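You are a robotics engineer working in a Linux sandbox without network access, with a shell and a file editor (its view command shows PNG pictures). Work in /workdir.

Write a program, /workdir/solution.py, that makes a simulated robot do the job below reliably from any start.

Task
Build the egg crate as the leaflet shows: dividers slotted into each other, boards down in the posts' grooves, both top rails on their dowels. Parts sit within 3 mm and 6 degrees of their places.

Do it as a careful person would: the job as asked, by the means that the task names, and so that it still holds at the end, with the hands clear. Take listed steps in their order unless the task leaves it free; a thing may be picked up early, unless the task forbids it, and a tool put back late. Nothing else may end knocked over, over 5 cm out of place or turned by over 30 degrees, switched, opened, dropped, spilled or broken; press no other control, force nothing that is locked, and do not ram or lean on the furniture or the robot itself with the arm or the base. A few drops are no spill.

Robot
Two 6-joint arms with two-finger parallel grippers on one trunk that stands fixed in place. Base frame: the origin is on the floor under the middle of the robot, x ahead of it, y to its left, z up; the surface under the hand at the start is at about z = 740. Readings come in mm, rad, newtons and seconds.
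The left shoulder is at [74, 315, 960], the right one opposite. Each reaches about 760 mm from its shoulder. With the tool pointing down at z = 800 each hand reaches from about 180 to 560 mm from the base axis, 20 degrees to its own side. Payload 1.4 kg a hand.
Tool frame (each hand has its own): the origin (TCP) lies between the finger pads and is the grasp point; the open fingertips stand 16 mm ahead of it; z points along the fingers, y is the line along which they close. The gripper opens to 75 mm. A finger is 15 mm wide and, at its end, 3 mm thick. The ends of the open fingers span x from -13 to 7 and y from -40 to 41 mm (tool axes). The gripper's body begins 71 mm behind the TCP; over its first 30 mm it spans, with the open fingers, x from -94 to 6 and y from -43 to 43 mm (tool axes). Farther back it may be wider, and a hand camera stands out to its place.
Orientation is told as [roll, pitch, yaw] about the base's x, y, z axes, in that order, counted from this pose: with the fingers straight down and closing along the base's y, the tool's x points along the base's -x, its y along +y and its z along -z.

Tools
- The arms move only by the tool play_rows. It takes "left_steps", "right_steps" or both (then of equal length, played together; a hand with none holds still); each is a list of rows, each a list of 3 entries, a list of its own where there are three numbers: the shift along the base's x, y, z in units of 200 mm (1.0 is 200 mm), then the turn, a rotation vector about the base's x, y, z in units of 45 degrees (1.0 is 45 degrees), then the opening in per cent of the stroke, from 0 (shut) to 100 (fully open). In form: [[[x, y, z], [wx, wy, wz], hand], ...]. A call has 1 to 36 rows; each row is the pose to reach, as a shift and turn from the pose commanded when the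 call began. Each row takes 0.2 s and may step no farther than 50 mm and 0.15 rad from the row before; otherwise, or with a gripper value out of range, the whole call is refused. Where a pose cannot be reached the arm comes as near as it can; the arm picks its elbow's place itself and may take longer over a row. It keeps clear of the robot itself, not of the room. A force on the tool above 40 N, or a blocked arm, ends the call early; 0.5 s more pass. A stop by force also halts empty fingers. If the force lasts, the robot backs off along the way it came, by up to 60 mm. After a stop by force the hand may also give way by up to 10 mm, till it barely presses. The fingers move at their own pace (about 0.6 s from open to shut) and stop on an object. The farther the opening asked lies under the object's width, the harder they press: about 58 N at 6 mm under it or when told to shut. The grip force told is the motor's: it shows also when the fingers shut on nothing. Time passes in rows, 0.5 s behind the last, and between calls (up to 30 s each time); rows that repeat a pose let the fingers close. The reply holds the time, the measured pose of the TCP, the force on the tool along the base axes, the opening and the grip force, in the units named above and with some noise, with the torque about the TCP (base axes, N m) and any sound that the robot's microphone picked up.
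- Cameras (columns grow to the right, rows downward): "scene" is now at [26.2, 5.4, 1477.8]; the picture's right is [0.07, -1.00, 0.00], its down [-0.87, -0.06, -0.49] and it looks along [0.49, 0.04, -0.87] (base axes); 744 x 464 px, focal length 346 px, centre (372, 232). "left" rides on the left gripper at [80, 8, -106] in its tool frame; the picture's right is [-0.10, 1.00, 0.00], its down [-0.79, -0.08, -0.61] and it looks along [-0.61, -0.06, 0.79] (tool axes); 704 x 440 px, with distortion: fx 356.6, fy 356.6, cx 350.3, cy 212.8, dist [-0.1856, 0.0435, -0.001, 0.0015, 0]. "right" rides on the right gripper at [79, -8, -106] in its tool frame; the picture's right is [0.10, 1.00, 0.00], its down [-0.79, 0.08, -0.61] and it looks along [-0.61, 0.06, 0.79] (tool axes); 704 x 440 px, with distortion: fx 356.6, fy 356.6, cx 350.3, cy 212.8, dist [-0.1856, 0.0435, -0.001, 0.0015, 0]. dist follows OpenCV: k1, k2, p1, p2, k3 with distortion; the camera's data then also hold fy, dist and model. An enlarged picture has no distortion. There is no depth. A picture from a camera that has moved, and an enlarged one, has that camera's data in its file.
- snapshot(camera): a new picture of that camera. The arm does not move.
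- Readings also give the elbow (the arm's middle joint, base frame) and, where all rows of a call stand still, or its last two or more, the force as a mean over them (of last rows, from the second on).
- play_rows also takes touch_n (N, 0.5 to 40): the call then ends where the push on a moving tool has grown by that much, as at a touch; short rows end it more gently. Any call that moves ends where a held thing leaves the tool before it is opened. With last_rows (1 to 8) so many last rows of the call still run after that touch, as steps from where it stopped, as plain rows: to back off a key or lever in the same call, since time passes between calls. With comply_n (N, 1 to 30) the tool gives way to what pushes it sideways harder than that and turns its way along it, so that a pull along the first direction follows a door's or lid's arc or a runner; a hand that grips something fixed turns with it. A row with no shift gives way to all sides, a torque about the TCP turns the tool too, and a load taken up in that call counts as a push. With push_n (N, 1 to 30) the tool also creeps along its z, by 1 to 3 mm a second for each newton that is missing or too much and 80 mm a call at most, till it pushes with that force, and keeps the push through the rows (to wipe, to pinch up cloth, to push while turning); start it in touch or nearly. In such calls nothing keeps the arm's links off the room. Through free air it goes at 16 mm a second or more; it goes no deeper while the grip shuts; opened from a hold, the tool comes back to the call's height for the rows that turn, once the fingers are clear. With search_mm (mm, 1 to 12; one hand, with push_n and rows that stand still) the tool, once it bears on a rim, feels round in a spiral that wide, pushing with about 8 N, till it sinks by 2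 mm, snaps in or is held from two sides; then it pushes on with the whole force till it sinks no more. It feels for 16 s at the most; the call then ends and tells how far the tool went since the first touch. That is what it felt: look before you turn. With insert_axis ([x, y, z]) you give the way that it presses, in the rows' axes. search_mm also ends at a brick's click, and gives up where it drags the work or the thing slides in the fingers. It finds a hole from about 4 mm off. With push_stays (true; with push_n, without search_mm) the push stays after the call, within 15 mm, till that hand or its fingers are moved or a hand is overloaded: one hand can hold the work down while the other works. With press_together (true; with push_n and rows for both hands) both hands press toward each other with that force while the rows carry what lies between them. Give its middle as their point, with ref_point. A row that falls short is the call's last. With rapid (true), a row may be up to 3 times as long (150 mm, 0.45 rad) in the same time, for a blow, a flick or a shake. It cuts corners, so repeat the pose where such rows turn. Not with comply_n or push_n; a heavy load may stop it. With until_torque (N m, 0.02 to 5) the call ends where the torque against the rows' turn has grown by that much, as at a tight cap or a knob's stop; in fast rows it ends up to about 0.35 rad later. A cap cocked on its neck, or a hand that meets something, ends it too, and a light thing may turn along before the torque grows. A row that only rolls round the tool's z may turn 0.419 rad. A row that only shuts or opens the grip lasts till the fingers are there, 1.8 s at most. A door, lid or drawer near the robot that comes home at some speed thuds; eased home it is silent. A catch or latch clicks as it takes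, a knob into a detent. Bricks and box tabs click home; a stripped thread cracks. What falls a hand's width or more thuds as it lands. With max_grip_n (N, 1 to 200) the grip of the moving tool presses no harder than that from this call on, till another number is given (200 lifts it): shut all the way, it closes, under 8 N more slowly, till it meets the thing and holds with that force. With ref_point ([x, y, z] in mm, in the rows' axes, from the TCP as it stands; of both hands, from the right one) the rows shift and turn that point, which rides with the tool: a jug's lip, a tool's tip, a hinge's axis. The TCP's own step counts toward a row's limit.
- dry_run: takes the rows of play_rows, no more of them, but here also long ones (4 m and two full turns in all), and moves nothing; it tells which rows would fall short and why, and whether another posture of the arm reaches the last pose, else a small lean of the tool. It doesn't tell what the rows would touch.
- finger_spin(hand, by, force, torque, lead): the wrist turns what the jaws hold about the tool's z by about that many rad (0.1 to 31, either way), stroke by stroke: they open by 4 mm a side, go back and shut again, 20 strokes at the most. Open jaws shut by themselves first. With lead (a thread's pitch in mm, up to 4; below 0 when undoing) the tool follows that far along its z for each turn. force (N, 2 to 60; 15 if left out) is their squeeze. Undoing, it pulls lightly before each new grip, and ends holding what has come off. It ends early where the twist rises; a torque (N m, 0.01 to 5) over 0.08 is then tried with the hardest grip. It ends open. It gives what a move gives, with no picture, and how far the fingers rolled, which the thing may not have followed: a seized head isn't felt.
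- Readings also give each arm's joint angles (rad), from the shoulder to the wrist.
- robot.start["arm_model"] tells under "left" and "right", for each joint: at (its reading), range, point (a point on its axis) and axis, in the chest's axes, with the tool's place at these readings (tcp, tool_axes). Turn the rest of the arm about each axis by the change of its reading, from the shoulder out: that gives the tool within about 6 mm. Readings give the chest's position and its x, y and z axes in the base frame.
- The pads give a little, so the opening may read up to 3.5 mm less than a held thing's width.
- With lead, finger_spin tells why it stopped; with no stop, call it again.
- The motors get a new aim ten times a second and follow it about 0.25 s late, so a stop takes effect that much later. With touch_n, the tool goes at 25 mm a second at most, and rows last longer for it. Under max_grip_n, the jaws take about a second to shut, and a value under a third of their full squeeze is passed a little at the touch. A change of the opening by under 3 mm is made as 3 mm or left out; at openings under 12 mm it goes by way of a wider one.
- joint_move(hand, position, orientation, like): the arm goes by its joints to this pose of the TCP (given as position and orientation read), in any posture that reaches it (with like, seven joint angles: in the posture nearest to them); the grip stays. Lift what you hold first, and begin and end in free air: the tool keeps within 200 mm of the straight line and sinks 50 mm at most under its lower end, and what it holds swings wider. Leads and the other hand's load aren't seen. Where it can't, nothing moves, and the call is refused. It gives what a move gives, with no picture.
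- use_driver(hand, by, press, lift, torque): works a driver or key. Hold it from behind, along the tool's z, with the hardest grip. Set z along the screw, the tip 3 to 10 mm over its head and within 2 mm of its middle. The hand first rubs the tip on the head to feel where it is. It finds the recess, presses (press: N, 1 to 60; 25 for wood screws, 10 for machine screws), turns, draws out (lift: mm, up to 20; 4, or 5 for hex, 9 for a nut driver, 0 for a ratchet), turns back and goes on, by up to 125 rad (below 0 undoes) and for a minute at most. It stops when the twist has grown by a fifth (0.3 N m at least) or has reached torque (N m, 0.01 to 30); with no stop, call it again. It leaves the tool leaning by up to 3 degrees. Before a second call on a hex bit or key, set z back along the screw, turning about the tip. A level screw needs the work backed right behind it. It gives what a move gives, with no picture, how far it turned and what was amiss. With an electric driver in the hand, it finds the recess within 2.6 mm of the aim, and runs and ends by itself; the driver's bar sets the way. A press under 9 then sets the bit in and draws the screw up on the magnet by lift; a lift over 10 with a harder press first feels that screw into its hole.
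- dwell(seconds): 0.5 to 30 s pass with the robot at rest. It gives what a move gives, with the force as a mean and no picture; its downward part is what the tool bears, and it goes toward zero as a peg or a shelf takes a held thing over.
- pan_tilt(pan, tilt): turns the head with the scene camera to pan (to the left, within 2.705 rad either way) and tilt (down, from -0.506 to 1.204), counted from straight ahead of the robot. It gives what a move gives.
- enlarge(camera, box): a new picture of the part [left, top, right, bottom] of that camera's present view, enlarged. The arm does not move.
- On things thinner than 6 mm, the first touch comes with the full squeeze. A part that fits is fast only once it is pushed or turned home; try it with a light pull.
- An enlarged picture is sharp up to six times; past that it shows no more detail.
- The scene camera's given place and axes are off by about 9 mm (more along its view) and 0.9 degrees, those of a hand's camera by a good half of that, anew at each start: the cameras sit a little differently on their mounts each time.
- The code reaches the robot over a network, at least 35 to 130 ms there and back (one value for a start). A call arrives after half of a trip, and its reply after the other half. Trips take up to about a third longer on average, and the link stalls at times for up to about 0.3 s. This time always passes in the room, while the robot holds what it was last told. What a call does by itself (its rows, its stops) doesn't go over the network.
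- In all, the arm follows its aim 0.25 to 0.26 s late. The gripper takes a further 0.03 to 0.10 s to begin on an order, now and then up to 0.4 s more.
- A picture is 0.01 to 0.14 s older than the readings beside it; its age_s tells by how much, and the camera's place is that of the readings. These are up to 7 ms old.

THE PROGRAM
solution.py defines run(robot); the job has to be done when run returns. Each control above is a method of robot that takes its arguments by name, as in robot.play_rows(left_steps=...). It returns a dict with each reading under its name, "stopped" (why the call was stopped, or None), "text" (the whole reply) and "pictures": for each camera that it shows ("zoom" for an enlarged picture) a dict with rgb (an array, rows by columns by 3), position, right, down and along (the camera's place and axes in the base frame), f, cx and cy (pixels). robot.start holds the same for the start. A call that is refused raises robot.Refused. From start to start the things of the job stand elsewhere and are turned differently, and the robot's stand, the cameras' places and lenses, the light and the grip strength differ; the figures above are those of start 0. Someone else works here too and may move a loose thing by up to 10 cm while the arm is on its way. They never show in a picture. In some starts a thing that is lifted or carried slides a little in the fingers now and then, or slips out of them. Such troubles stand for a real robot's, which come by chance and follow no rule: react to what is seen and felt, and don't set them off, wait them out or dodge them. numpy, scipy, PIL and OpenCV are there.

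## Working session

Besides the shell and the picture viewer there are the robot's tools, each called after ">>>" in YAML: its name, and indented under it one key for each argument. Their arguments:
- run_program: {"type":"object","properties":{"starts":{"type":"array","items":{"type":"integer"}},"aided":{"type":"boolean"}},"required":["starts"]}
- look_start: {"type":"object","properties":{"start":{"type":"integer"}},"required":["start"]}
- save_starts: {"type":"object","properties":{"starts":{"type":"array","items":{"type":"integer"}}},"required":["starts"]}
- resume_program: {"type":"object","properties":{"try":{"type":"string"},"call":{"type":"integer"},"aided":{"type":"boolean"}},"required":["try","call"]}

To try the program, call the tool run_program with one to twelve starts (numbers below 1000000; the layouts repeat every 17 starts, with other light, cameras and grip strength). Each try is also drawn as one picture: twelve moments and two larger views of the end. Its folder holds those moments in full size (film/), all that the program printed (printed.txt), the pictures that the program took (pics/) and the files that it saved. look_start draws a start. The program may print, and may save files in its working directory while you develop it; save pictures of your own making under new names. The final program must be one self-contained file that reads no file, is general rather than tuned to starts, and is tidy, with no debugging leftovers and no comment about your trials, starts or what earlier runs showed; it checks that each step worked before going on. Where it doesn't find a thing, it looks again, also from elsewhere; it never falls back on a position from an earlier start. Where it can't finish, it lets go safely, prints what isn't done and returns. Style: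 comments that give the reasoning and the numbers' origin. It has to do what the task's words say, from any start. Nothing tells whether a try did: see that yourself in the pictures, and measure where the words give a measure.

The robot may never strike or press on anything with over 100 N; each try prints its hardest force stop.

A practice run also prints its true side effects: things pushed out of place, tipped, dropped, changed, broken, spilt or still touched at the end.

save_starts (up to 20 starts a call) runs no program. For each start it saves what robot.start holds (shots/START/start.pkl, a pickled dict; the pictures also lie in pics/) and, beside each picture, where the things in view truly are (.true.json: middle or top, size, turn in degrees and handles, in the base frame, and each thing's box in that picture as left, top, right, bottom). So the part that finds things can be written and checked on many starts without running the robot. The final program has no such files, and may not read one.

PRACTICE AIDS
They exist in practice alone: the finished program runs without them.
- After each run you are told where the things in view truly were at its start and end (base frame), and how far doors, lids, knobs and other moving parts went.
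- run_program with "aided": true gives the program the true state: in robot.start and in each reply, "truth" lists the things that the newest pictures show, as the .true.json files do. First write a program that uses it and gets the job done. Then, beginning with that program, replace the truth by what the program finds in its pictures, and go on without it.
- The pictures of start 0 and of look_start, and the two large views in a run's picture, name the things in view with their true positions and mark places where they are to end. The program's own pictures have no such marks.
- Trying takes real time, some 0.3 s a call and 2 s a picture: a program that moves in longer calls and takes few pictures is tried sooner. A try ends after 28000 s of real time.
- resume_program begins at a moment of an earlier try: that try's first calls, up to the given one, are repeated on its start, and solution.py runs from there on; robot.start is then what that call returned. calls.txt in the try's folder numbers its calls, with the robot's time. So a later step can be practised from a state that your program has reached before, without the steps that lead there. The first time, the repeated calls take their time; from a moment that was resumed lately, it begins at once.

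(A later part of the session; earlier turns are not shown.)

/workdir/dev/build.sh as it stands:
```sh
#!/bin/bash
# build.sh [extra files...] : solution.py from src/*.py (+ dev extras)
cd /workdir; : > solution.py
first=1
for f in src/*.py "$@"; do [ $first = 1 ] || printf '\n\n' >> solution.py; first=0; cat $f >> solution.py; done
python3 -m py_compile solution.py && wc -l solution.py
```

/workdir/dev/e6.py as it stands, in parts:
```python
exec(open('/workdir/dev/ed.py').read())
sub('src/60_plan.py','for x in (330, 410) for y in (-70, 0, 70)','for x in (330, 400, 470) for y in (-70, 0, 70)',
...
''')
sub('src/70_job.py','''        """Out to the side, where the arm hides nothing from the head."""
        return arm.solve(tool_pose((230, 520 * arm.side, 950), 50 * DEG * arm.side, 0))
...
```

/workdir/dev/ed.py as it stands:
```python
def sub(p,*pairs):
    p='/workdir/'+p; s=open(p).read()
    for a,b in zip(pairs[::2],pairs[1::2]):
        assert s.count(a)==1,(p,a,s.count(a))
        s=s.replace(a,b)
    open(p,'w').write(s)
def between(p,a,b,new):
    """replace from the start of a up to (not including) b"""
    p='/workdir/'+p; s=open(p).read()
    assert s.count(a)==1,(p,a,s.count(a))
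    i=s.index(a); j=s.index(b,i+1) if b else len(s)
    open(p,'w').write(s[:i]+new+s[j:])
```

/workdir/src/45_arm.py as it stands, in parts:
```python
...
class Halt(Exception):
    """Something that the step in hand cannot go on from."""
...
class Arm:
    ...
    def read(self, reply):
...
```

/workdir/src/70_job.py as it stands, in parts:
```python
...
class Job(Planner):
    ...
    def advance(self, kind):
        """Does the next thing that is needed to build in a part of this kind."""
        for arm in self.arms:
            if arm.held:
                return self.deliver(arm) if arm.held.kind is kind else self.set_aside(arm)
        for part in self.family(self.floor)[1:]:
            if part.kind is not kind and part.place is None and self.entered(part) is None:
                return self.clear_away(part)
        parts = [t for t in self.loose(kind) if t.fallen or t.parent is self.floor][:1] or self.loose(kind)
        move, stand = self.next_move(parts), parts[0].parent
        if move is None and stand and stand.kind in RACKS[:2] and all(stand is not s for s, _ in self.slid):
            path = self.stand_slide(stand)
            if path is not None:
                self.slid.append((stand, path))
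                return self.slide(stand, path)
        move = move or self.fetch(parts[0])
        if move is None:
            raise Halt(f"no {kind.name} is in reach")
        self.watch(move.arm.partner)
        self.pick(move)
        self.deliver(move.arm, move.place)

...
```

```bash
cd /workdir && export OMP_NUM_THREADS=1 && python3 - <<'EOF'
exec(open('dev/ed.py').read())
sub('src/70_job.py','''        if move is None:
            raise Halt(f"no {kind.name} is in reach")
''','''        if move is None:
            self.work_place = None
            raise Halt(f"no {kind.name} is in reach")
''')
EOF
cat dev/hook.py; dev/build.sh dev/hook.py; (SH=-22 python3 dev/t17.py 0 1 2 3 4 5 6 7 8 9 10 11 12 13 14 15 16 > dev/o1.txt 2>&1 &) ; SH=10 python3 dev/t17.py 0 1 2 3 4 5 6 7 8 9 10 11 12 13 14 15 16 > dev/o2.txt 2>&1; sleep 30; cat dev/o1.txt dev/o2.txt | grep -v "left 0" ; grep -c HO dev/o1.txt dev/o2.txt; grep HO dev/o1.txt dev/o2.txt
```

```text
# ---- development hooks: log file and overlays
import time as _time, traceback as _tb, sys as _sys, pickle as _pickle
np.set_printoptions(precision=2,suppress=True,linewidth=200)
_L=open('log.txt','w'); _S={'n':0,'clock':0,'calls':0,'depth':0,'pulses':0}
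def _log(*a):
    print('%4d %6.1f'%(_S['calls'],_S['clock']),' '*_S['depth'],*a,file=_L); _L.flush()
def _f(v): return '['+' '.join('%.1f'%x for x in np.ravel(v))+']'
def _tw(t): return _f(np.r_[t[:3],t[3:]/DEG])
def _draw(view,marks):
    im=np.ascontiguousarray(view.rgb[:,:,::-1]).copy()
    b=view.blind>0; im[b]=im[b]*.8+(50,0,0)
    for m in marks:
        if m.view is view:
            for p,w in zip(m.uv,m.residuals(1.)[1]):
                cv2.circle(im,tuple((p*8).round().astype(int)),5,(0,255,0) if w>.15 else (255,0,255),-1,cv2.LINE_AA,3)
    return cv2.copyMakeBorder(im,0,max(0,470-im.shape[0]),0,0,0)[:470]
class _Robot:
    def __init__(s,r): s._r=r
    def __getattr__(s,k):
        v=getattr(s._r,k)
        if k in('start','Refused'): return v
        def f(**kw):
            _S['calls']+=1
            out=v(**kw); _S['clock']=out.get('clock',_S['clock']); _S['last']=out
            rest=' '.join(l for l in out['text'].split('\n') if not l.startswith(('clock','left_','right_','chest','head pan')))
            if out.get('stopped'): _log('STOPPED',k,rest[:300])
            elif k=='play_rows' and any(w in rest for w in('thud','click','sound','short','hear')): _log('TEXT',rest[:300])
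            return out
        return f
def _wrap(cls,name,after=None,before=None):
    if not hasattr(cls,name): return
    f=getattr(cls,name)
    def g(self,*a,**k):
        c=before(self,*a,**k) if before else _log(name,*[getattr(x,'name',None) or getattr(getattr(x,'part',0),'name','') for x in a])
        _S['depth']+=1
        try: r=f(self,*a,**k)
        except Exception as e:
            _S['depth']-=1
            if after and name=='look': after(self,c,None,*a,**k)
            _log(name,'RAISED',type(e).__name__,e) if not hasattr(e,'_seen') else 0
            if not isinstance(e,Halt) and not hasattr(e,'_seen'): _log(_tb.format_exc()[-600:])
            e._seen=1; raise
        _S['depth']-=1
        if after: after(self,c,r,*a,**k)
        return r
    setattr(cls,name,g)
def _b_look(self,views,*w,**k): return [a.hand.local for a in self.arms],[t.local for t in w],_time.time()
def _a_look(self,c,r,views,*w,**k):
    _S['n']+=1
    s='look#%d %.1fs'%(_S['n'],_time.time()-c[2])+''.join(' %d/%.2f'%support([m]) for m in self.marks)
    for a,T in zip(self.arms,c[0]):
        d=twist_between(T,a.hand.local)
        if np.abs(d).max()>0 and views[0].camera is a.camera: s+=' hand'+_tw(d)
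    for t,T in zip(w,c[1]): s+=' %s %d/%.2f'%(t.name[:5],*support(self.marks,t))+(_tw(twist_between(T,t.local)) if t.parent is not None else _f(twist_between(T,t.local)[[0,1,5]]*(1,1,1/DEG)))
    if w and _S.get('place') is not None and w[0].kind in LEAFLET and self.floor in w: s+=' AT'+_tw(twist_between(self.floor.world@_S['place'],w[0].world))
    if w and w[0].parent is None: s+=' @'+_f(np.r_[w[0].world[:2,3],yaw_of(w[0].world)/DEG])+' z%.1f'%[a for a in self.arms if views[0].camera is a.camera or views[0].camera is self.head][0].hand.world[2,3]
    _log(s)
    cv2.imwrite('look%03d.jpg'%_S['n'],np.hstack([_draw(v,self.marks) for v in views]),[cv2.IMWRITE_JPEG_QUALITY,88])
_wrap(Bench,'look',_a_look,_b_look)
_wrap(Bench,'seek',lambda self,c,r,v,s,sc,f,l:_log('  seek moved',f.name or 'hand',_tw(twist_between(c,f.local))) if r else 0,lambda self,v,s,sc,f,l:f.local)
def _b_ins(self,arm,part,place): _S['place']=place; _log('insert',part.name,_f(place[:2,3]))
_wrap(Job,'insert',None,_b_ins)
for _n in('pick','watch','park','let_go','slide','recover','put_down','take_stock','hand_over','clear_away','set_aside','inspect','finish','lose','slide_back'): _wrap(Job,_n)
_wrap(Job,'drag',lambda self,c,r,arm,t,path:_log('dragged',_f(np.r_[t.world[:2,3],yaw_of(t.world)/DEG]),'goal',_f(np.r_[path[-1][:2,3],yaw_of(path[-1])/DEG])),lambda self,arm,t,path:_log('drag',arm.name,t.name,_f(np.r_[t.world[:2,3],yaw_of(t.world)/DEG]),len(path)))
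def _a_grip(self,c,r,arm,thing,g,*a,**k): _log('gripped',arm.width,'w%.0f d%.0f cost %.1f'%(g.width,g.depth,g.cost),'q',_f(arm.q/DEG))
_wrap(Job,'grip',_a_grip)
_wrap(Job,'lower',lambda self,c,r,arm,part,goal,*a,**k:_log('lowered',_f(c),'->',_tw(twist_between(goal,part.world))),lambda self,arm,part,goal,*a,**k:self.heights(part,goal))
_P=open('pulses.txt','w')
def _b_pulse(self,c): _S['pulses']+=1; _S['bk']=self.stickiness.copy(); return self.q
def _a_pulse(self,c,r,ch):
    sw=_sys._getframe(2).f_code.co_name!='settle'
    if sw: _log('swing',_f(ch[1]/DEG*10),_f((self.q-c)/DEG*10))
    print(_S['calls'],self.side,int(sw),int(self.held is not None),*['%.3f'%v for v in np.r_[c,ch,_S['bk'][(ch<0).astype(int),np.arange(6)],self.q-c]/DEG],file=_P); _P.flush()
_wrap(Arm,'pulse',_a_pulse,_b_pulse)
_wrap(Job,'thread',lambda self,c,r,*a:0 if r else _log('RETREAT'),lambda self,arm,*a:_log('thread q',_f(arm.q/DEG)))
_wrap(Arm,'settle',lambda self,c,r,goal,*a,**k:_log('settle',c[1],_S['pulses']-c[0],'pulses -> %.2f'%r,_tw(twist_between(goal,self.hand.world))),lambda self,goal,*a,**k:(_S['pulses'],_tw(twist_between(goal,self.hand.world))))
_wrap(Bench,'find_fingers',lambda self,c,r,arm,*a:_log('fingers',r,_tw(twist_between(c,arm.camera.local))),lambda self,arm,*a:arm.camera.local)
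def _a_kit(self,c,r,*a):
    _log('kit',[(t.name,_f(np.r_[t.world[:2,3],yaw_of(t.world)/DEG]),'%.2f'%support(self.marks,t)[1]) for t in self.things if t.parent is None])
_wrap(Bench,'find_kit',_a_kit)
_wrap(Job,'prepare',lambda self,c,r:[_log(a.name,'errors',_f(a.errors[:12]/DEG),_tw(a.errors[12:18]),_tw(a.errors[18:])) for a in self.arms])
def _a_seat(self,c,r,part):
    _log('seat',part.name,'OK' if part.place is not None else 'NO',_tw(twist_between(self.floor.world@c,part.world)) if c is not None else 'not entered')
_wrap(Job,'seat',_a_seat,lambda self,part:self.entered(part))
_wrap(Job,'advance',None,lambda self,kind:None)
_wrap(Job,'turn_to_fit',lambda self,c,r,part,*a,**k:_log('turned',part.name,_tw(twist_between(c,part.local))) if not np.allclose(c,part.local) else 0,lambda self,part,*a,**k:part.local)
def _a_ff(self,c,r,part): _log('found',part.name,_f((part.world@part.kind.middle)[:3,3]),'up',_f(part.world[2,:3]*10),'on',part.parent and part.parent.name)
_wrap(Job,'find_fallen',_a_ff)
_locate=locate
def locate(kind,clues,chart,last,reach,rng):
    t0=_time.time(); T,s=_locate(kind,clues,chart,last,reach,rng); _S['loc']=_S.get('loc',0)+1; job=_S['job']
    _log('locate#%d %.0fs'%(_S['loc'],_time.time()-t0),kind.name,'score %.2f'%s,_f((T@kind.middle)[:3,3]),'up',_f(T[2,:3]*10))
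    views=[c.view for c in clues]; p=Thing(kind,T); ms=[Marks(v,[p],job.things+[p]) for v in views]; ms=[m for m in ms if len(m.uv)]
    for m in ms: m.search(4)
    cv2.imwrite('loc%03d.jpg'%_S['loc'],np.hstack([_draw(v,ms) for v in views[-2:]]),[cv2.IMWRITE_JPEG_QUALITY,88])
    _pickle.dump(dict(kind=kind.name,last=last,reach=reach,T=T,open=job.open_table,things=[(t.name,t.world) for t in job.things],
        views=[dict(rgb=cv2.imencode('.png',v.rgb)[1],f=v.f,centre=v.centre,dist=v.dist,blind=np.packbits(v.blind),T=v.camera.world) for v in views]),open('loc%03d.pkl'%_S['loc'],'wb'))
    return T,s
_wrap(Job,'prepare',None,lambda self:_S.update(job=self))
def _a_study(self,c,views,arm,t,*a,**k):
    if t.kind is POST and t.parent is self.floor and k.get('aside'):
        _log('  turns',_sys._getframe(2).f_code.co_name,*[_f([self.evidence(t,[v],t.local@flat(0,0,0,i*QUARTER),t) for i in range(4)]) for v in views])
_wrap(Job,'study',_a_study,lambda *a,**k:0)
def _b_ttf(self,t,views,**k):
    if _sys._getframe(2).f_code.co_name in('find_kit','inspect'): _log('  turns kit',_f([self.evidence(t,views,t.local@flat(0,0,0,i*QUARTER),t) for i in range(4)]))
_wrap(Job,'turn_to_fit',None,_b_ttf)
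def _a_way(self,c,r,part,place):
    if part.kind is CROSS and not self.tied(): _log('  leans',_f(self.rims(CROSS,place,SLOT_END)),'ends',r[1].ends,'plumb',r[3].height)
_wrap(Job,'way_in',_a_way,lambda *a:0)
_run=run
def run(robot):
    t0=_time.time()
    try: _run(_Robot(robot))
    except Exception: _log(_tb.format_exc()); print(_tb.format_exc()[-700:])
    _log('END real %.0f s'%(_time.time()-t0))
2795 solution.py
13 to:r0.9 fl:l0.0(440,40,135) lo:l0.4 lo:l0.4 cr:r0.8 cr:r0.5 cr:r0.5 po:l1.0 po:l1.3 po:l1.0 po:l0.5 si:l0.8 si:l0.6 en:r2.3/3 lo:r0.0(400,-241,-83) en:r0.8 to:r0.5  HALT no top rail is in reach
 left 1 t 20.3
dev/o1.txt:1
dev/o2.txt:0
dev/o1.txt:2 to:l0.9 fl:l0.3(460,40,-14) lo:l0.6 lo:l0.4 cr:r1.3 cr:r0.5 cr:r1.0 po:l1.0 po:l1.3 po:l1.3 po:l1.6 po:l0.0 si:l0.8 si:l0.6 en:r0.8 to:r0.9 lo:r0.1(452,-229,-57) en:l3.8/15 HO en:r1.6 to:l0.0 to:r1.9 lo:r0.1(492,-209,-57) left 0 t 24.4
```

>>> run_program:
  starts: [14,24,27,38,45,19,34,35,36,37,39,40]

```text
start 14: the program ran to its end; ended at 1497 s after 1354 calls; force stops 0; side effects: none; picture: runs/025_start14/film.png
truly, at the start (base frame, mm): egg crate floor middle [475.0, 48.0, 754.0], turned 32.0 degrees; corner post middle [561.0, 463.0, 790.0], turned -172.0 degrees; corner post middle [569.0, 406.0, 790.0], turned 98.0 degrees; corner post middle [576.0, 348.0, 790.0], turned -172.0 degrees; corner post middle [584.0, 291.0, 790.0], turned 98.0 degrees; long divider middle [277.0, 377.0, 773.0], turned -71.0 degrees; long side board middle [348.0, 402.0, 782.0], turned -71.0 degrees; end board middle [611.0, -201.0, 782.0], turned -85.0 degrees; top rail middle [256.0, -200.0, 747.0], turned 88.0 degrees; long divider middle [312.0, 389.0, 773.0], turned -71.0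 degrees; long side board middle [384.0, 415.0, 782.0], turned -71.0 degrees; end board middle [648.0, -198.0, 782.0], turned -85.0 degrees; top rail middle [412.0, -323.0, 747.0], turned 99.0 degrees; cross divider middle [497.0, -211.0, 773.0], turned -85.0 degrees; cross divider middle [535.0, -208.0, 773.0], turned -85.0 degrees; cross divider middle [573.0, -205.0, 773.0], turned -85.0 degrees
truly, at the end (base frame, mm): egg crate floor middle [385.0, -9.0, 754.0], turned -48.0 degrees; corner post middle [514.0, -35.0, 792.0], turned 132.0 degrees; corner post middle [256.0, 16.0, 792.0], turned -48.0 degrees; corner post middle [374.0, 122.0, 792.0], turned -138.0 degrees; corner post middle [396.0, -141.0, 792.0], turned 41.0 degrees; long divider middle [404.0, 7.0, 783.0], turned -48.0 degrees; long side board middle [443.0, 44.0, 792.0], turned -48.0 degrees; end board middle [314.0, 69.0, 792.0], turned -138.0 degrees; top rail middle [455.0, -88.0, 835.0], turned 42.0 degrees; long divider middle [365.0, -27.0, 783.0], turned -48.0 degrees; long side board middle [326.0, -61.0, 792.0], turned -48.0 degrees; end board middle [456.0, -88.0, 792.0], turned -138.0 degrees; top rail middle [315.0, 70.0, 835.0], turned -138.0 degrees; cross divider middle [385.0, -10.0, 783.0], turned -139.0 degrees; cross divider middle [419.0, -48.0, 783.0], turned -138.0 degrees; cross divider middle [350.0, 29.0, 783.0], turned -138.0 degrees
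The crate is built.

start 24: the program ran to its end; ended at 1588 s after 1429 calls; force stops 0; side effects: none; picture: runs/025_start24/film.png
truly, at the start (base frame, mm): egg crate floor middle [373.0, 35.0, 754.0], turned -178.0 degrees; corner post middle [503.0, 356.0, 790.0], turned 64.0 degrees; corner post middle [477.0, 304.0, 790.0], turned 154.0 degrees; corner post middle [452.0, 251.0, 790.0], turned 64.0 degrees; long divider middle [238.0, 274.0, 773.0], turned -61.0 degrees; long side board middle [305.0, 310.0, 782.0], turned -61.0 degrees; end board middle [490.0, -203.0, 782.0], turned -74.0 degrees; top rail middle [200.0, -284.0, 747.0], turned 76.0 degrees; long divider middle [272.0, 292.0, 773.0], turned -61.0 degrees; long side board middle [338.0, 328.0, 782.0], turned -61.0 degrees; end board middle [526.0, -192.0, 782.0], turned -74.0 degrees; top rail middle [291.0, -192.0, 747.0], turned -95.0 degrees; cross divider middle [380.0, -235.0, 773.0], turned -74.0 degrees; cross divider middle [417.0, -224.0, 773.0], turned -74.0 degrees; cross divider middle [453.0, -213.0, 773.0], turned -74.0 degrees; short slotted stand middle [288.0, 301.0, 751.0], turned -61.0 degrees
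truly, at the end (base frame, mm): egg crate floor middle [335.0, 7.0, 754.0], turned -177.0 degrees; corner post middle [444.0, -67.0, 792.0], turned 92.0 degrees; corner post middle [234.0, -77.0, 792.0], turned 2.0 degrees; corner post middle [437.0, 91.0, 792.0], turned -177.0 degrees; corner post middle [227.0, 82.0, 792.0], turned -87.0 degrees; long divider middle [336.0, 33.0, 783.0], turned 3.0 degrees; long side board middle [338.0, -71.0, 792.0], turned 3.0 degrees; end board middle [231.0, 2.0, 792.0], turned -88.0 degrees; top rail middle [441.0, 12.0, 835.0], turned -87.0 degrees; long divider middle [338.0, -19.0, 783.0], turned 3.0 degrees; long side board middle [331.0, 87.0, 792.0], turned 3.0 degrees; end board middle [441.0, 13.0, 792.0], turned 93.0 degrees; top rail middle [231.0, 3.0, 835.0], turned -87.0 degrees; cross divider middle [337.0, 7.0, 783.0], turned 93.0 degrees; cross divider middle [285.0, 5.0, 783.0], turned 93.0 degrees; cross divider middle [389.0, 9.0, 783.0], turned 93.0 degrees
The crate is built.

start 27: the program ran to its end; ended at 1493 s after 1407 calls; force stops 0; side effects: none; picture: runs/025_start27/film.png
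truly, at the start (base frame, mm): egg crate floor middle [534.0, 45.0, 754.0], turned 96.0 degrees; corner post middle [618.0, 423.0, 790.0], turned -162.0 degrees; corner post middle [636.0, 368.0, 790.0], turned 108.0 degrees; corner post middle [654.0, 313.0, 790.0], turned -162.0 degrees; corner post middle [673.0, 258.0, 790.0], turned 108.0 degrees; long divider middle [325.0, 361.0, 773.0], turned -97.0 degrees; long side board middle [401.0, 351.0, 782.0], turned -97.0 degrees; end board middle [561.0, -245.0, 782.0], turned -93.0 degrees; top rail middle [295.0, -166.0, 747.0], turned -97.0 degrees; long divider middle [363.0, 356.0, 773.0], turned -97.0 degrees; long side board middle [439.0, 347.0, 782.0], turned -97.0 degrees; end board middle [599.0, -247.0, 782.0], turned -93.0 degrees; top rail middle [369.0, -175.0, 747.0], turned -88.0 degrees; cross divider middle [447.0, -240.0, 773.0], turned -93.0 degrees; cross divider middle [485.0, -242.0, 773.0], turned -93.0 degrees; cross divider middle [523.0, -243.0, 773.0], turned -93.0 degrees
truly, at the end (base frame, mm): egg crate floor middle [423.0, 20.0, 754.0], turned 134.0 degrees; corner post middle [407.0, 151.0, 792.0], turned -136.0 degrees; corner post middle [293.0, 41.0, 792.0], turned -46.0 degrees; corner post middle [553.0, -1.0, 792.0], turned 134.0 degrees; corner post middle [439.0, -111.0, 792.0], turned 44.0 degrees; long divider middle [442.0, 38.0, 783.0], turned 134.0 degrees; long side board middle [480.0, 76.0, 792.0], turned 134.0 degrees; end board middle [350.0, 96.0, 792.0], turned -136.0 degrees; top rail middle [350.0, 97.0, 835.0], turned -136.0 degrees; long divider middle [405.0, 2.0, 783.0], turned 134.0 degrees; long side board middle [366.0, -34.0, 792.0], turned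 134.0 degrees; end board middle [496.0, -56.0, 792.0], turned -136.0 degrees; top rail middle [497.0, -56.0, 835.0], turned -136.0 degrees; cross divider middle [424.0, 20.0, 783.0], turned -136.0 degrees; cross divider middle [459.0, -17.0, 783.0], turned -136.0 degrees; cross divider middle [387.0, 57.0, 783.0], turned -136.0 degrees
The crate is built.

start 38: the program ran to its end; ended at 1497 s after 1454 calls; force stops 0; side effects: none; picture: runs/025_start38/film.png
truly, at the start (base frame, mm): egg crate floor middle [451.0, -65.0, 754.0], turned 9.0 degrees; corner post middle [530.0, 286.0, 790.0], turned -150.0 degrees; corner post middle [559.0, 236.0, 790.0], turned 120.0 degrees; corner post middle [588.0, 185.0, 790.0], turned -150.0 degrees; corner post middle [617.0, 135.0, 790.0], turned 120.0 degrees; long divider middle [295.0, 298.0, 773.0], turned -87.0 degrees; long side board middle [371.0, 301.0, 782.0], turned -87.0 degrees; end board middle [498.0, -374.0, 782.0], turned -115.0 degrees; top rail middle [231.0, -287.0, 747.0], turned -102.0 degrees; long divider middle [333.0, 300.0, 773.0], turned -87.0 degrees; long side board middle [409.0, 303.0, 782.0], turned -87.0 degrees; end board middle [533.0, -390.0, 782.0], turned -115.0 degrees; top rail middle [307.0, -321.0, 747.0], turned -94.0 degrees; cross divider middle [395.0, -327.0, 773.0], turned -115.0 degrees; cross divider middle [429.0, -343.0, 773.0], turned -115.0 degrees; cross divider middle [464.0, -358.0, 773.0], turned -115.0 degrees
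truly, at the end (base frame, mm): egg crate floor middle [387.0, -3.0, 754.0], turned -31.0 degrees; corner post middle [337.0, 119.0, 792.0], turned -120.0 degrees; corner post middle [256.0, -18.0, 792.0], turned -31.0 degrees; corner post middle [518.0, 12.0, 792.0], turned 149.0 degrees; corner post middle [438.0, -124.0, 792.0], turned 60.0 degrees; long divider middle [401.0, 19.0, 783.0], turned -30.0 degrees; long side board middle [427.0, 66.0, 792.0], turned -30.0 degrees; end board middle [296.0, 50.0, 792.0], turned -120.0 degrees; top rail middle [478.0, -56.0, 835.0], turned -120.0 degrees; long divider middle [374.0, -25.0, 783.0], turned -30.0 degrees; long side board middle [347.0, -71.0, 792.0], turned -30.0 degrees; end board middle [478.0, -56.0, 792.0], turned -120.0 degrees; top rail middle [296.0, 51.0, 835.0], turned 60.0 degrees; cross divider middle [388.0, -3.0, 783.0], turned -121.0 degrees; cross divider middle [432.0, -29.0, 783.0], turned -121.0 degrees; cross divider middle [343.0, 23.0, 783.0], turned -120.0 degrees
The crate is built.

start 45: the program ran to its end; ended at 1427 s after 1327 calls; force stops 0; side effects: none; picture: runs/025_start45/film.png
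truly, at the start (base frame, mm): egg crate floor middle [487.0, -45.0, 754.0], turned 37.0 degrees; corner post middle [522.0, 352.0, 790.0], turned 173.0 degrees; corner post middle [514.0, 294.0, 790.0], turned 83.0 degrees; corner post middle [507.0, 237.0, 790.0], turned 173.0 degrees; corner post middle [500.0, 179.0, 790.0], turned 83.0 degrees; long divider middle [309.0, 291.0, 773.0], turned -75.0 degrees; long side board middle [383.0, 311.0, 782.0], turned -75.0 degrees; end board middle [627.0, -305.0, 782.0], turned -71.0 degrees; top rail middle [353.0, -343.0, 747.0], turned 166.0 degrees; long divider middle [346.0, 301.0, 773.0], turned -75.0 degrees; long side board middle [420.0, 321.0, 782.0], turned -75.0 degrees; end board middle [663.0, -293.0, 782.0], turned -71.0 degrees; top rail middle [280.0, -71.0, 747.0], turned -81.0 degrees; cross divider middle [519.0, -342.0, 773.0], turned -71.0 degrees; cross divider middle [555.0, -330.0, 773.0], turned -71.0 degrees; cross divider middle [591.0, -318.0, 773.0], turned -71.0 degrees
truly, at the end (base frame, mm): egg crate floor middle [371.0, -5.0, 754.0], turned 89.0 degrees; corner post middle [447.0, -112.0, 792.0], turned 88.0 degrees; corner post middle [289.0, -108.0, 792.0], turned -1.0 degrees; corner post middle [452.0, 98.0, 792.0], turned 179.0 degrees; corner post middle [294.0, 102.0, 792.0], turned -94.0 degrees; long divider middle [345.0, -4.0, 783.0], turned -91.0 degrees; long side board middle [291.0, -4.0, 792.0], turned -91.0 degrees; end board middle [373.0, 99.0, 792.0], turned -1.0 degrees; top rail middle [374.0, 100.0, 835.0], turned 178.0 degrees; long divider middle [397.0, -5.0, 783.0], turned -91.0 degrees; long side board middle [449.0, -8.0, 792.0], turned -91.0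 degrees; end board middle [368.0, -110.0, 792.0], turned 179.0 degrees; top rail middle [368.0, -110.0, 835.0], turned 179.0 degrees; cross divider middle [371.0, -5.0, 783.0], turned -1.0 degrees; cross divider middle [369.0, -57.0, 783.0], turned -2.0 degrees; cross divider middle [372.0, 47.0, 783.0], turned -2.0 degrees
The crate is built.

start 19: the program ran to its end; ended at 1569 s after 1359 calls; force stops 0; side effects: none; picture: runs/025_start19/film.png
truly, at the start (base frame, mm): egg crate floor middle [577.0, 64.0, 754.0], turned 3.0 degrees; corner post middle [661.0, 496.0, 790.0], turned 167.0 degrees; corner post middle [648.0, 440.0, 790.0], turned 77.0 degrees; corner post middle [635.0, 383.0, 790.0], turned 167.0 degrees; corner post middle [622.0, 326.0, 790.0], turned 77.0 degrees; long divider middle [395.0, 266.0, 773.0], turned -52.0 degrees; long side board middle [455.0, 313.0, 782.0], turned -52.0 degrees; end board middle [524.0, -189.0, 782.0], turned -57.0 degrees; top rail middle [360.0, 76.0, 747.0], turned 69.0 degrees; long divider middle [425.0, 290.0, 773.0], turned -52.0 degrees; long side board middle [485.0, 336.0, 782.0], turned -52.0 degrees; end board middle [556.0, -168.0, 782.0], turned -57.0 degrees; top rail middle [339.0, -225.0, 747.0], turned 86.0 degrees; cross divider middle [428.0, -250.0, 773.0], turned -57.0 degrees; cross divider middle [460.0, -230.0, 773.0], turned -57.0 degrees; cross divider middle [492.0, -209.0, 773.0], turned -57.0 degrees
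truly, at the end (base frame, mm): egg crate floor middle [461.0, 49.0, 754.0], turned -15.0 degrees; corner post middle [583.0, 98.0, 792.0], turned 165.0 degrees; corner post middle [542.0, -55.0, 792.0], turned 75.0 degrees; corner post middle [380.0, 153.0, 792.0], turned -105.0 degrees; corner post middle [339.0, 0.0, 792.0], turned -15.0 degrees; long divider middle [469.0, 74.0, 783.0], turned -15.0 degrees; long side board middle [481.0, 125.0, 792.0], turned -15.0 degrees; end board middle [359.0, 76.0, 792.0], turned 75.0 degrees; top rail middle [359.0, 76.0, 835.0], turned 75.0 degrees; long divider middle [455.0, 24.0, 783.0], turned -15.0 degrees; long side board middle [440.0, -28.0, 792.0], turned -15.0 degrees; end board middle [562.0, 21.0, 792.0], turned -105.0 degrees; top rail middle [562.0, 22.0, 835.0], turned 75.0 degrees; cross divider middle [461.0, 49.0, 783.0], turned 75.0 degrees; cross divider middle [512.0, 35.0, 783.0], turned 75.0 degrees; cross divider middle [411.0, 62.0, 783.0], turned 75.0 degrees
The crate is built.

start 34: the program ran to its end; ended at 1931 s after 1655 calls; force stops 0; side effects: none; picture: runs/025_start34/film.png
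truly, at the start (base frame, mm): egg crate floor middle [575.0, 7.0, 754.0], turned -137.0 degrees; corner post middle [660.0, 343.0, 790.0], turned 72.0 degrees; corner post middle [642.0, 288.0, 790.0], turned 162.0 degrees; corner post middle [624.0, 233.0, 790.0], turned 72.0 degrees; long divider middle [355.0, 359.0, 773.0], turned -113.0 degrees; long side board middle [425.0, 330.0, 782.0], turned -113.0 degrees; end board middle [550.0, -244.0, 782.0], turned -81.0 degrees; top rail middle [376.0, -256.0, 747.0], turned -87.0 degrees; long divider middle [390.0, 345.0, 773.0], turned -113.0 degrees; long side board middle [460.0, 315.0, 782.0], turned -113.0 degrees; end board middle [587.0, -238.0, 782.0], turned -81.0 degrees; top rail middle [347.0, 20.0, 747.0], turned -68.0 degrees; cross divider middle [437.0, -262.0, 773.0], turned -81.0 degrees; cross divider middle [475.0, -256.0, 773.0], turned -81.0 degrees; cross divider middle [512.0, -250.0, 773.0], turned -81.0 degrees; short slotted stand middle [408.0, 337.0, 751.0], turned -113.0 degrees
truly, at the end (base frame, mm): egg crate floor middle [468.0, 6.0, 754.0], turned 134.0 degrees; corner post middle [337.0, 26.0, 792.0], turned -46.0 degrees; corner post middle [451.0, 136.0, 792.0], turned -136.0 degrees; corner post middle [597.0, -15.0, 792.0], turned 134.0 degrees; corner post middle [484.0, -125.0, 792.0], turned 44.0 degrees; long divider middle [449.0, -13.0, 783.0], turned 134.0 degrees; long side board middle [410.0, -49.0, 792.0], turned 134.0 degrees; end board middle [394.0, 81.0, 792.0], turned 44.0 degrees; top rail middle [540.0, -69.0, 835.0], turned 44.0 degrees; long divider middle [487.0, 23.0, 783.0], turned 134.0 degrees; long side board middle [524.0, 61.0, 792.0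], turned 134.0 degrees; end board middle [540.0, -70.0, 792.0], turned -136.0 degrees; top rail middle [395.0, 82.0, 835.0], turned 44.0 degrees; cross divider middle [468.0, 6.0, 783.0], turned 44.0 degrees; cross divider middle [431.0, 43.0, 783.0], turned 44.0 degrees; cross divider middle [504.0, -32.0, 783.0], turned 44.0 degrees
The crate is built.

start 35: the program ran to its end; ended at 1228 s after 1154 calls; force stops 0; side effects: none; picture: runs/025_start35/film.png
truly, at the start (base frame, mm): egg crate floor middle [464.0, 64.0, 754.0], turned -176.0 degrees; corner post middle [661.0, 332.0, 790.0], turned -179.0 degrees; corner post middle [662.0, 274.0, 790.0], turned 91.0 degrees; corner post middle [663.0, 216.0, 790.0], turned -179.0 degrees; corner post middle [664.0, 158.0, 790.0], turned 91.0 degrees; long divider middle [340.0, 406.0, 773.0], turned -99.0 degrees; long side board middle [415.0, 394.0, 782.0], turned -99.0 degrees; end board middle [568.0, -164.0, 782.0], turned -100.0 degrees; top rail middle [275.0, -157.0, 747.0], turned -90.0 degrees; long divider middle [378.0, 400.0, 773.0], turned -99.0 degrees; long side board middle [453.0, 388.0, 782.0], turned -99.0 degrees; end board middle [606.0, -170.0, 782.0], turned -100.0 degrees; top rail middle [343.0, -205.0, 747.0], turned -76.0 degrees; cross divider middle [456.0, -143.0, 773.0], turned -100.0 degrees; cross divider middle [494.0, -150.0, 773.0], turned -100.0 degrees; cross divider middle [531.0, -157.0, 773.0], turned -100.0 degrees
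truly, at the end (base frame, mm): egg crate floor middle [440.0, 84.0, 754.0], turned 150.0 degrees; corner post middle [387.0, 204.0, 792.0], turned -120.0 degrees; corner post middle [492.0, -37.0, 792.0], turned 61.0 degrees; corner post middle [570.0, 100.0, 792.0], turned 150.0 degrees; corner post middle [309.0, 67.0, 792.0], turned -30.0 degrees; long divider middle [454.0, 105.0, 783.0], turned 150.0 degrees; long side board middle [478.0, 153.0, 792.0], turned 150.0 degrees; end board middle [348.0, 135.0, 792.0], turned -120.0 degrees; top rail middle [530.0, 31.0, 835.0], turned -120.0 degrees; long divider middle [428.0, 60.0, 783.0], turned 150.0 degrees; long side board middle [400.0, 15.0, 792.0], turned 150.0 degrees; end board middle [531.0, 31.0, 792.0], turned -120.0 degrees; top rail middle [347.0, 135.0, 835.0], turned -120.0 degrees; cross divider middle [395.0, 108.0, 783.0], turned -120.0 degrees; cross divider middle [440.0, 83.0, 783.0], turned -120.0 degrees; cross divider middle [485.0, 57.0, 783.0], turned -120.0 degrees
The crate is built.

start 36: the program ran to its end; ended at 1448 s after 1327 calls; force stops 0; side effects: none; picture: runs/025_start36/film.png
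truly, at the start (base frame, mm): egg crate floor middle [577.0, 64.0, 754.0], turned 3.0 degrees; corner post middle [661.0, 496.0, 790.0], turned 167.0 degrees; corner post middle [648.0, 440.0, 790.0], turned 77.0 degrees; corner post middle [635.0, 383.0, 790.0], turned 167.0 degrees; corner post middle [622.0, 326.0, 790.0], turned 77.0 degrees; long divider middle [395.0, 266.0, 773.0], turned -52.0 degrees; long side board middle [455.0, 313.0, 782.0], turned -52.0 degrees; end board middle [524.0, -189.0, 782.0], turned -57.0 degrees; top rail middle [360.0, 76.0, 747.0], turned 69.0 degrees; long divider middle [425.0, 290.0, 773.0], turned -52.0 degrees; long side board middle [485.0, 336.0, 782.0], turned -52.0 degrees; end board middle [556.0, -168.0, 782.0], turned -57.0 degrees; top rail middle [339.0, -225.0, 747.0], turned 86.0 degrees; cross divider middle [428.0, -250.0, 773.0], turned -57.0 degrees; cross divider middle [460.0, -230.0, 773.0], turned -57.0 degrees; cross divider middle [492.0, -209.0, 773.0], turned -57.0 degrees
truly, at the end (base frame, mm): egg crate floor middle [456.0, 61.0, 754.0], turned -14.0 degrees; corner post middle [577.0, 112.0, 792.0], turned 164.0 degrees; corner post middle [537.0, -41.0, 792.0], turned 76.0 degrees; corner post middle [373.0, 164.0, 792.0], turned -104.0 degrees; corner post middle [334.0, 11.0, 792.0], turned -15.0 degrees; long divider middle [462.0, 87.0, 783.0], turned -14.0 degrees; long side board middle [474.0, 138.0, 792.0], turned -14.0 degrees; end board middle [353.0, 87.0, 792.0], turned 75.0 degrees; top rail middle [354.0, 87.0, 835.0], turned 76.0 degrees; long divider middle [449.0, 36.0, 783.0], turned -14.0 degrees; long side board middle [435.0, -15.0, 792.0], turned -14.0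 degrees; end board middle [556.0, 35.0, 792.0], turned 76.0 degrees; top rail middle [556.0, 35.0, 835.0], turned 76.0 degrees; cross divider middle [456.0, 61.0, 783.0], turned 76.0 degrees; cross divider middle [506.0, 48.0, 783.0], turned 76.0 degrees; cross divider middle [405.0, 74.0, 783.0], turned 76.0 degrees
The crate is built.

start 37: the program ran to its end; ended at 1353 s after 1186 calls; force stops 0; side effects: none; picture: runs/025_start37/film.png
truly, at the start (base frame, mm): egg crate floor middle [529.0, 49.0, 754.0], turned -85.0 degrees; corner post middle [609.0, 375.0, 790.0], turned 101.0 degrees; corner post middle [620.0, 319.0, 790.0], turned -169.0 degrees; corner post middle [632.0, 262.0, 790.0], turned 101.0 degrees; long divider middle [352.0, 315.0, 773.0], turned -67.0 degrees; long side board middle [422.0, 344.0, 782.0], turned -67.0 degrees; end board middle [544.0, -259.0, 782.0], turned -72.0 degrees; top rail middle [303.0, -23.0, 747.0], turned 79.0 degrees; long divider middle [387.0, 329.0, 773.0], turned -67.0 degrees; long side board middle [457.0, 358.0, 782.0], turned -67.0 degrees; end board middle [580.0, -247.0, 782.0], turned -72.0 degrees; top rail middle [329.0, -240.0, 747.0], turned -89.0 degrees; cross divider middle [435.0, -293.0, 773.0], turned -72.0 degrees; cross divider middle [471.0, -282.0, 773.0], turned -72.0 degrees; cross divider middle [507.0, -270.0, 773.0], turned -72.0 degrees; short slotted stand middle [405.0, 337.0, 751.0], turned -67.0 degrees
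truly, at the end (base frame, mm): egg crate floor middle [425.0, 11.0, 754.0], turned -46.0 degrees; corner post middle [554.0, -9.0, 792.0], turned 133.0 degrees; corner post middle [294.0, 32.0, 792.0], turned -46.0 degrees; corner post middle [408.0, 141.0, 792.0], turned -135.0 degrees; corner post middle [441.0, -119.0, 792.0], turned 44.0 degrees; long divider middle [444.0, 29.0, 783.0], turned -46.0 degrees; long side board middle [481.0, 66.0, 792.0], turned -46.0 degrees; end board middle [497.0, -64.0, 792.0], turned 44.0 degrees; top rail middle [498.0, -64.0, 835.0], turned 44.0 degrees; long divider middle [406.0, -7.0, 783.0], turned -46.0 degrees; long side board middle [367.0, -43.0, 792.0], turned -46.0 degrees; end board middle [351.0, 86.0, 792.0], turned 44.0 degrees; top rail middle [351.0, 86.0, 835.0], turned -136.0 degrees; cross divider middle [425.0, 11.0, 783.0], turned 44.0 degrees; cross divider middle [461.0, -26.0, 783.0], turned 43.0 degrees; cross divider middle [388.0, 48.0, 783.0], turned 44.0 degrees
The crate is built.

start 39: the program ran to its end; ended at 1618 s after 1418 calls; force stops 0; side effects: none; picture: runs/025_start39/film.png
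truly, at the start (base frame, mm): egg crate floor middle [555.0, 31.0, 754.0], turned 174.0 degrees; corner post middle [619.0, 408.0, 790.0], turned 149.0 degrees; corner post middle [589.0, 358.0, 790.0], turned 59.0 degrees; corner post middle [560.0, 308.0, 790.0], turned 149.0 degrees; corner post middle [530.0, 258.0, 790.0], turned 59.0 degrees; long divider middle [335.0, 344.0, 773.0], turned -99.0 degrees; long side board middle [410.0, 332.0, 782.0], turned -99.0 degrees; end board middle [545.0, -238.0, 782.0], turned -83.0 degrees; top rail middle [332.0, 22.0, 747.0], turned -58.0 degrees; long divider middle [373.0, 338.0, 773.0], turned -99.0 degrees; long side board middle [448.0, 326.0, 782.0], turned -99.0 degrees; end board middle [583.0, -233.0, 782.0], turned -83.0 degrees; top rail middle [312.0, -299.0, 747.0], turned 130.0 degrees; cross divider middle [432.0, -252.0, 773.0], turned -83.0 degrees; cross divider middle [470.0, -248.0, 773.0], turned -83.0 degrees; cross divider middle [507.0, -243.0, 773.0], turned -83.0 degrees
truly, at the end (base frame, mm): egg crate floor middle [391.0, -12.0, 754.0], turned 107.0 degrees; corner post middle [497.0, -89.0, 792.0], turned 107.0 degrees; corner post middle [346.0, -136.0, 792.0], turned 17.0 degrees; corner post middle [435.0, 112.0, 792.0], turned -163.0 degrees; corner post middle [284.0, 65.0, 792.0], turned -73.0 degrees; long divider middle [366.0, -19.0, 783.0], turned 107.0 degrees; long side board middle [315.0, -35.0, 792.0], turned 107.0 degrees; end board middle [421.0, -112.0, 792.0], turned -163.0 degrees; top rail middle [422.0, -112.0, 835.0], turned -163.0 degrees; long divider middle [416.0, -4.0, 783.0], turned 107.0 degrees; long side board middle [466.0, 12.0, 792.0],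 turned 107.0 degrees; end board middle [359.0, 89.0, 792.0], turned -163.0 degrees; top rail middle [359.0, 88.0, 835.0], turned -163.0 degrees; cross divider middle [390.0, -11.0, 783.0], turned 17.0 degrees; cross divider middle [375.0, 38.0, 783.0], turned 17.0 degrees; cross divider middle [405.0, -61.0, 783.0], turned -163.0 degrees
The crate is built.

start 40: the program ran to its end; ended at 1581 s after 1331 calls; force stops 0; side effects: none; picture: runs/025_start40/film.png
truly, at the start (base frame, mm): egg crate floor middle [525.0, 60.0, 754.0], turned -86.0 degrees; corner post middle [554.0, 358.0, 790.0], turned 74.0 degrees; corner post middle [538.0, 302.0, 790.0], turned 164.0 degrees; corner post middle [521.0, 246.0, 790.0], turned 74.0 degrees; long divider middle [309.0, 401.0, 773.0], turned -108.0 degrees; long side board middle [381.0, 378.0, 782.0], turned -108.0 degrees; end board middle [639.0, -190.0, 782.0], turned -73.0 degrees; top rail middle [323.0, 104.0, 747.0], turned 80.0 degrees; long divider middle [345.0, 389.0, 773.0], turned -108.0 degrees; long side board middle [417.0, 366.0, 782.0], turned -108.0 degrees; end board middle [675.0, -179.0, 782.0], turned -73.0 degrees; top rail middle [404.0, -181.0, 747.0], turned -111.0 degrees; cross divider middle [530.0, -224.0, 773.0], turned -73.0 degrees; cross divider middle [566.0, -213.0, 773.0], turned -73.0 degrees; cross divider middle [602.0, -201.0, 773.0], turned -73.0 degrees; short slotted stand middle [363.0, 383.0, 751.0], turned -108.0 degrees
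truly, at the end (base frame, mm): egg crate floor middle [397.0, 11.0, 754.0], turned -75.0 degrees; corner post middle [501.0, -70.0, 792.0], turned 105.0 degrees; corner post middle [348.0, -111.0, 792.0], turned 15.0 degrees; corner post middle [446.0, 133.0, 792.0], turned -164.0 degrees; corner post middle [293.0, 92.0, 792.0], turned -75.0 degrees; long divider middle [372.0, 4.0, 783.0], turned 105.0 degrees; long side board middle [321.0, -9.0, 792.0], turned 105.0 degrees; end board middle [424.0, -91.0, 792.0], turned 15.0 degrees; top rail middle [371.0, 112.0, 835.0], turned 15.0 degrees; long divider middle [422.0, 18.0, 783.0], turned 105.0 degrees; long side board middle [474.0, 32.0, 792.0], turned 105.0 degrees; end board middle [370.0, 112.0, 792.0], turned 15.0 degrees; top rail middle [424.0, -90.0, 835.0], turned -165.0 degrees; cross divider middle [397.0, 11.0, 783.0], turned 15.0 degrees; cross divider middle [383.0, 62.0, 783.0], turned 15.0 degrees; cross divider middle [410.0, -40.0, 783.0], turned 15.0 degrees
The crate is built.
```

```bash
cd /workdir && ls runs/025_start14 | grep -v look | head -20; ls runs/025_start14/* | head -5; cat dev/th.py; cat dev/lg.sh; grep -n "places" src/20_parts.py
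```

```text
calls.txt
film
film.png
log.txt
pics
printed.txt
pulses.txt
solution.py
runs/025_start14/calls.txt
runs/025_start14/film.png
runs/025_start14/log.txt
runs/025_start14/look001.jpg
runs/025_start14/look002.jpg
import re,glob,sys,numpy as np
rows=[]
for d in sorted(sum([glob.glob(f'/workdir/runs/{r}_start*') for r in sys.argv[1:]],[])):
    cur=None
    for l in open(d+'/log.txt'):
        m=re.match(r' *(\d+) +([\d.]+) +(.*)',l)
        if not m: continue
        c,r=int(m[1]),m[3]
        if r.startswith('insert') and 'RAISED' not in r: cur=dict(run=d[14:],kind=r.split()[1],c0=c,q=None,re=0,sw=0,n=0)
        elif cur and r.startswith('thread q') and cur['q'] is None: cur['q']=[float(x) for x in r[10:-1].split()]
        elif cur and r.startswith('RETREAT'): cur['re']+=1
        elif cur and r.startswith('look#'): cur['n']+=1
        elif cur and (r.startswith('let_go') or 'insert RAISED' in r):
            cur['calls']=c-cur['c0']; cur['fail']='RAISED' in r
            if cur['q']: rows.append(cur)
            cur=None
for k in ('long','cross','post','side','end','top'):
    R=[r for r in rows if r['kind']==k]; print(k,len(R),'calls median %d p90 %d'%tuple(np.percentile([r['calls'] for r in R],[50,90])),'retreats',sum(r['re']>0 for r in R),'fails',sum(r['fail'] for r in R))
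for lo,hi in((-60,-46),(-46,-40),(-40,-30),(-30,-15),(-15,10),(10,90)):
    R=[r for r in rows if lo<=r['q'][2]<hi]
    if R: print('elbow',lo,hi,len(R),'calls %d'%np.median([r['calls'] for r in R]),'retreats',sum(r['re']>0 for r in R))
for r in rows:
    if r['re']: print(r['run'],r['c0'],r['kind'],r['q'],r['re'],r['calls'],'FAIL'*r['fail'])
#!/bin/bash
# lg.sh run/start [from] [to] : compact log
sed -n "${2:-1},${3:-9999}p" /workdir/runs/${1/\//_start}/log.txt | sed -E 's/^ *([0-9]+) +[0-9.]+ +/\1 /; s/ [0-9.]+s / /; s/-0\.0/0/g; s/0\.0\b/0/g; s/\b0\./\./g; s/ floor [0-9]+\/[0-9.]+//' | cut -c1-${W:-200}
2:# The kit. All sizes were measured in enlarged pictures; the order and the places are the leaflet's.
73:    """A kind of part: its shape, its colour, its main box and its places on the floor."""
75:    def __init__(self, name, shape, colour, length, thickness, height, places):
76:        self.name, self.shape, self.colour, self.places = name, shape, colour, places
```

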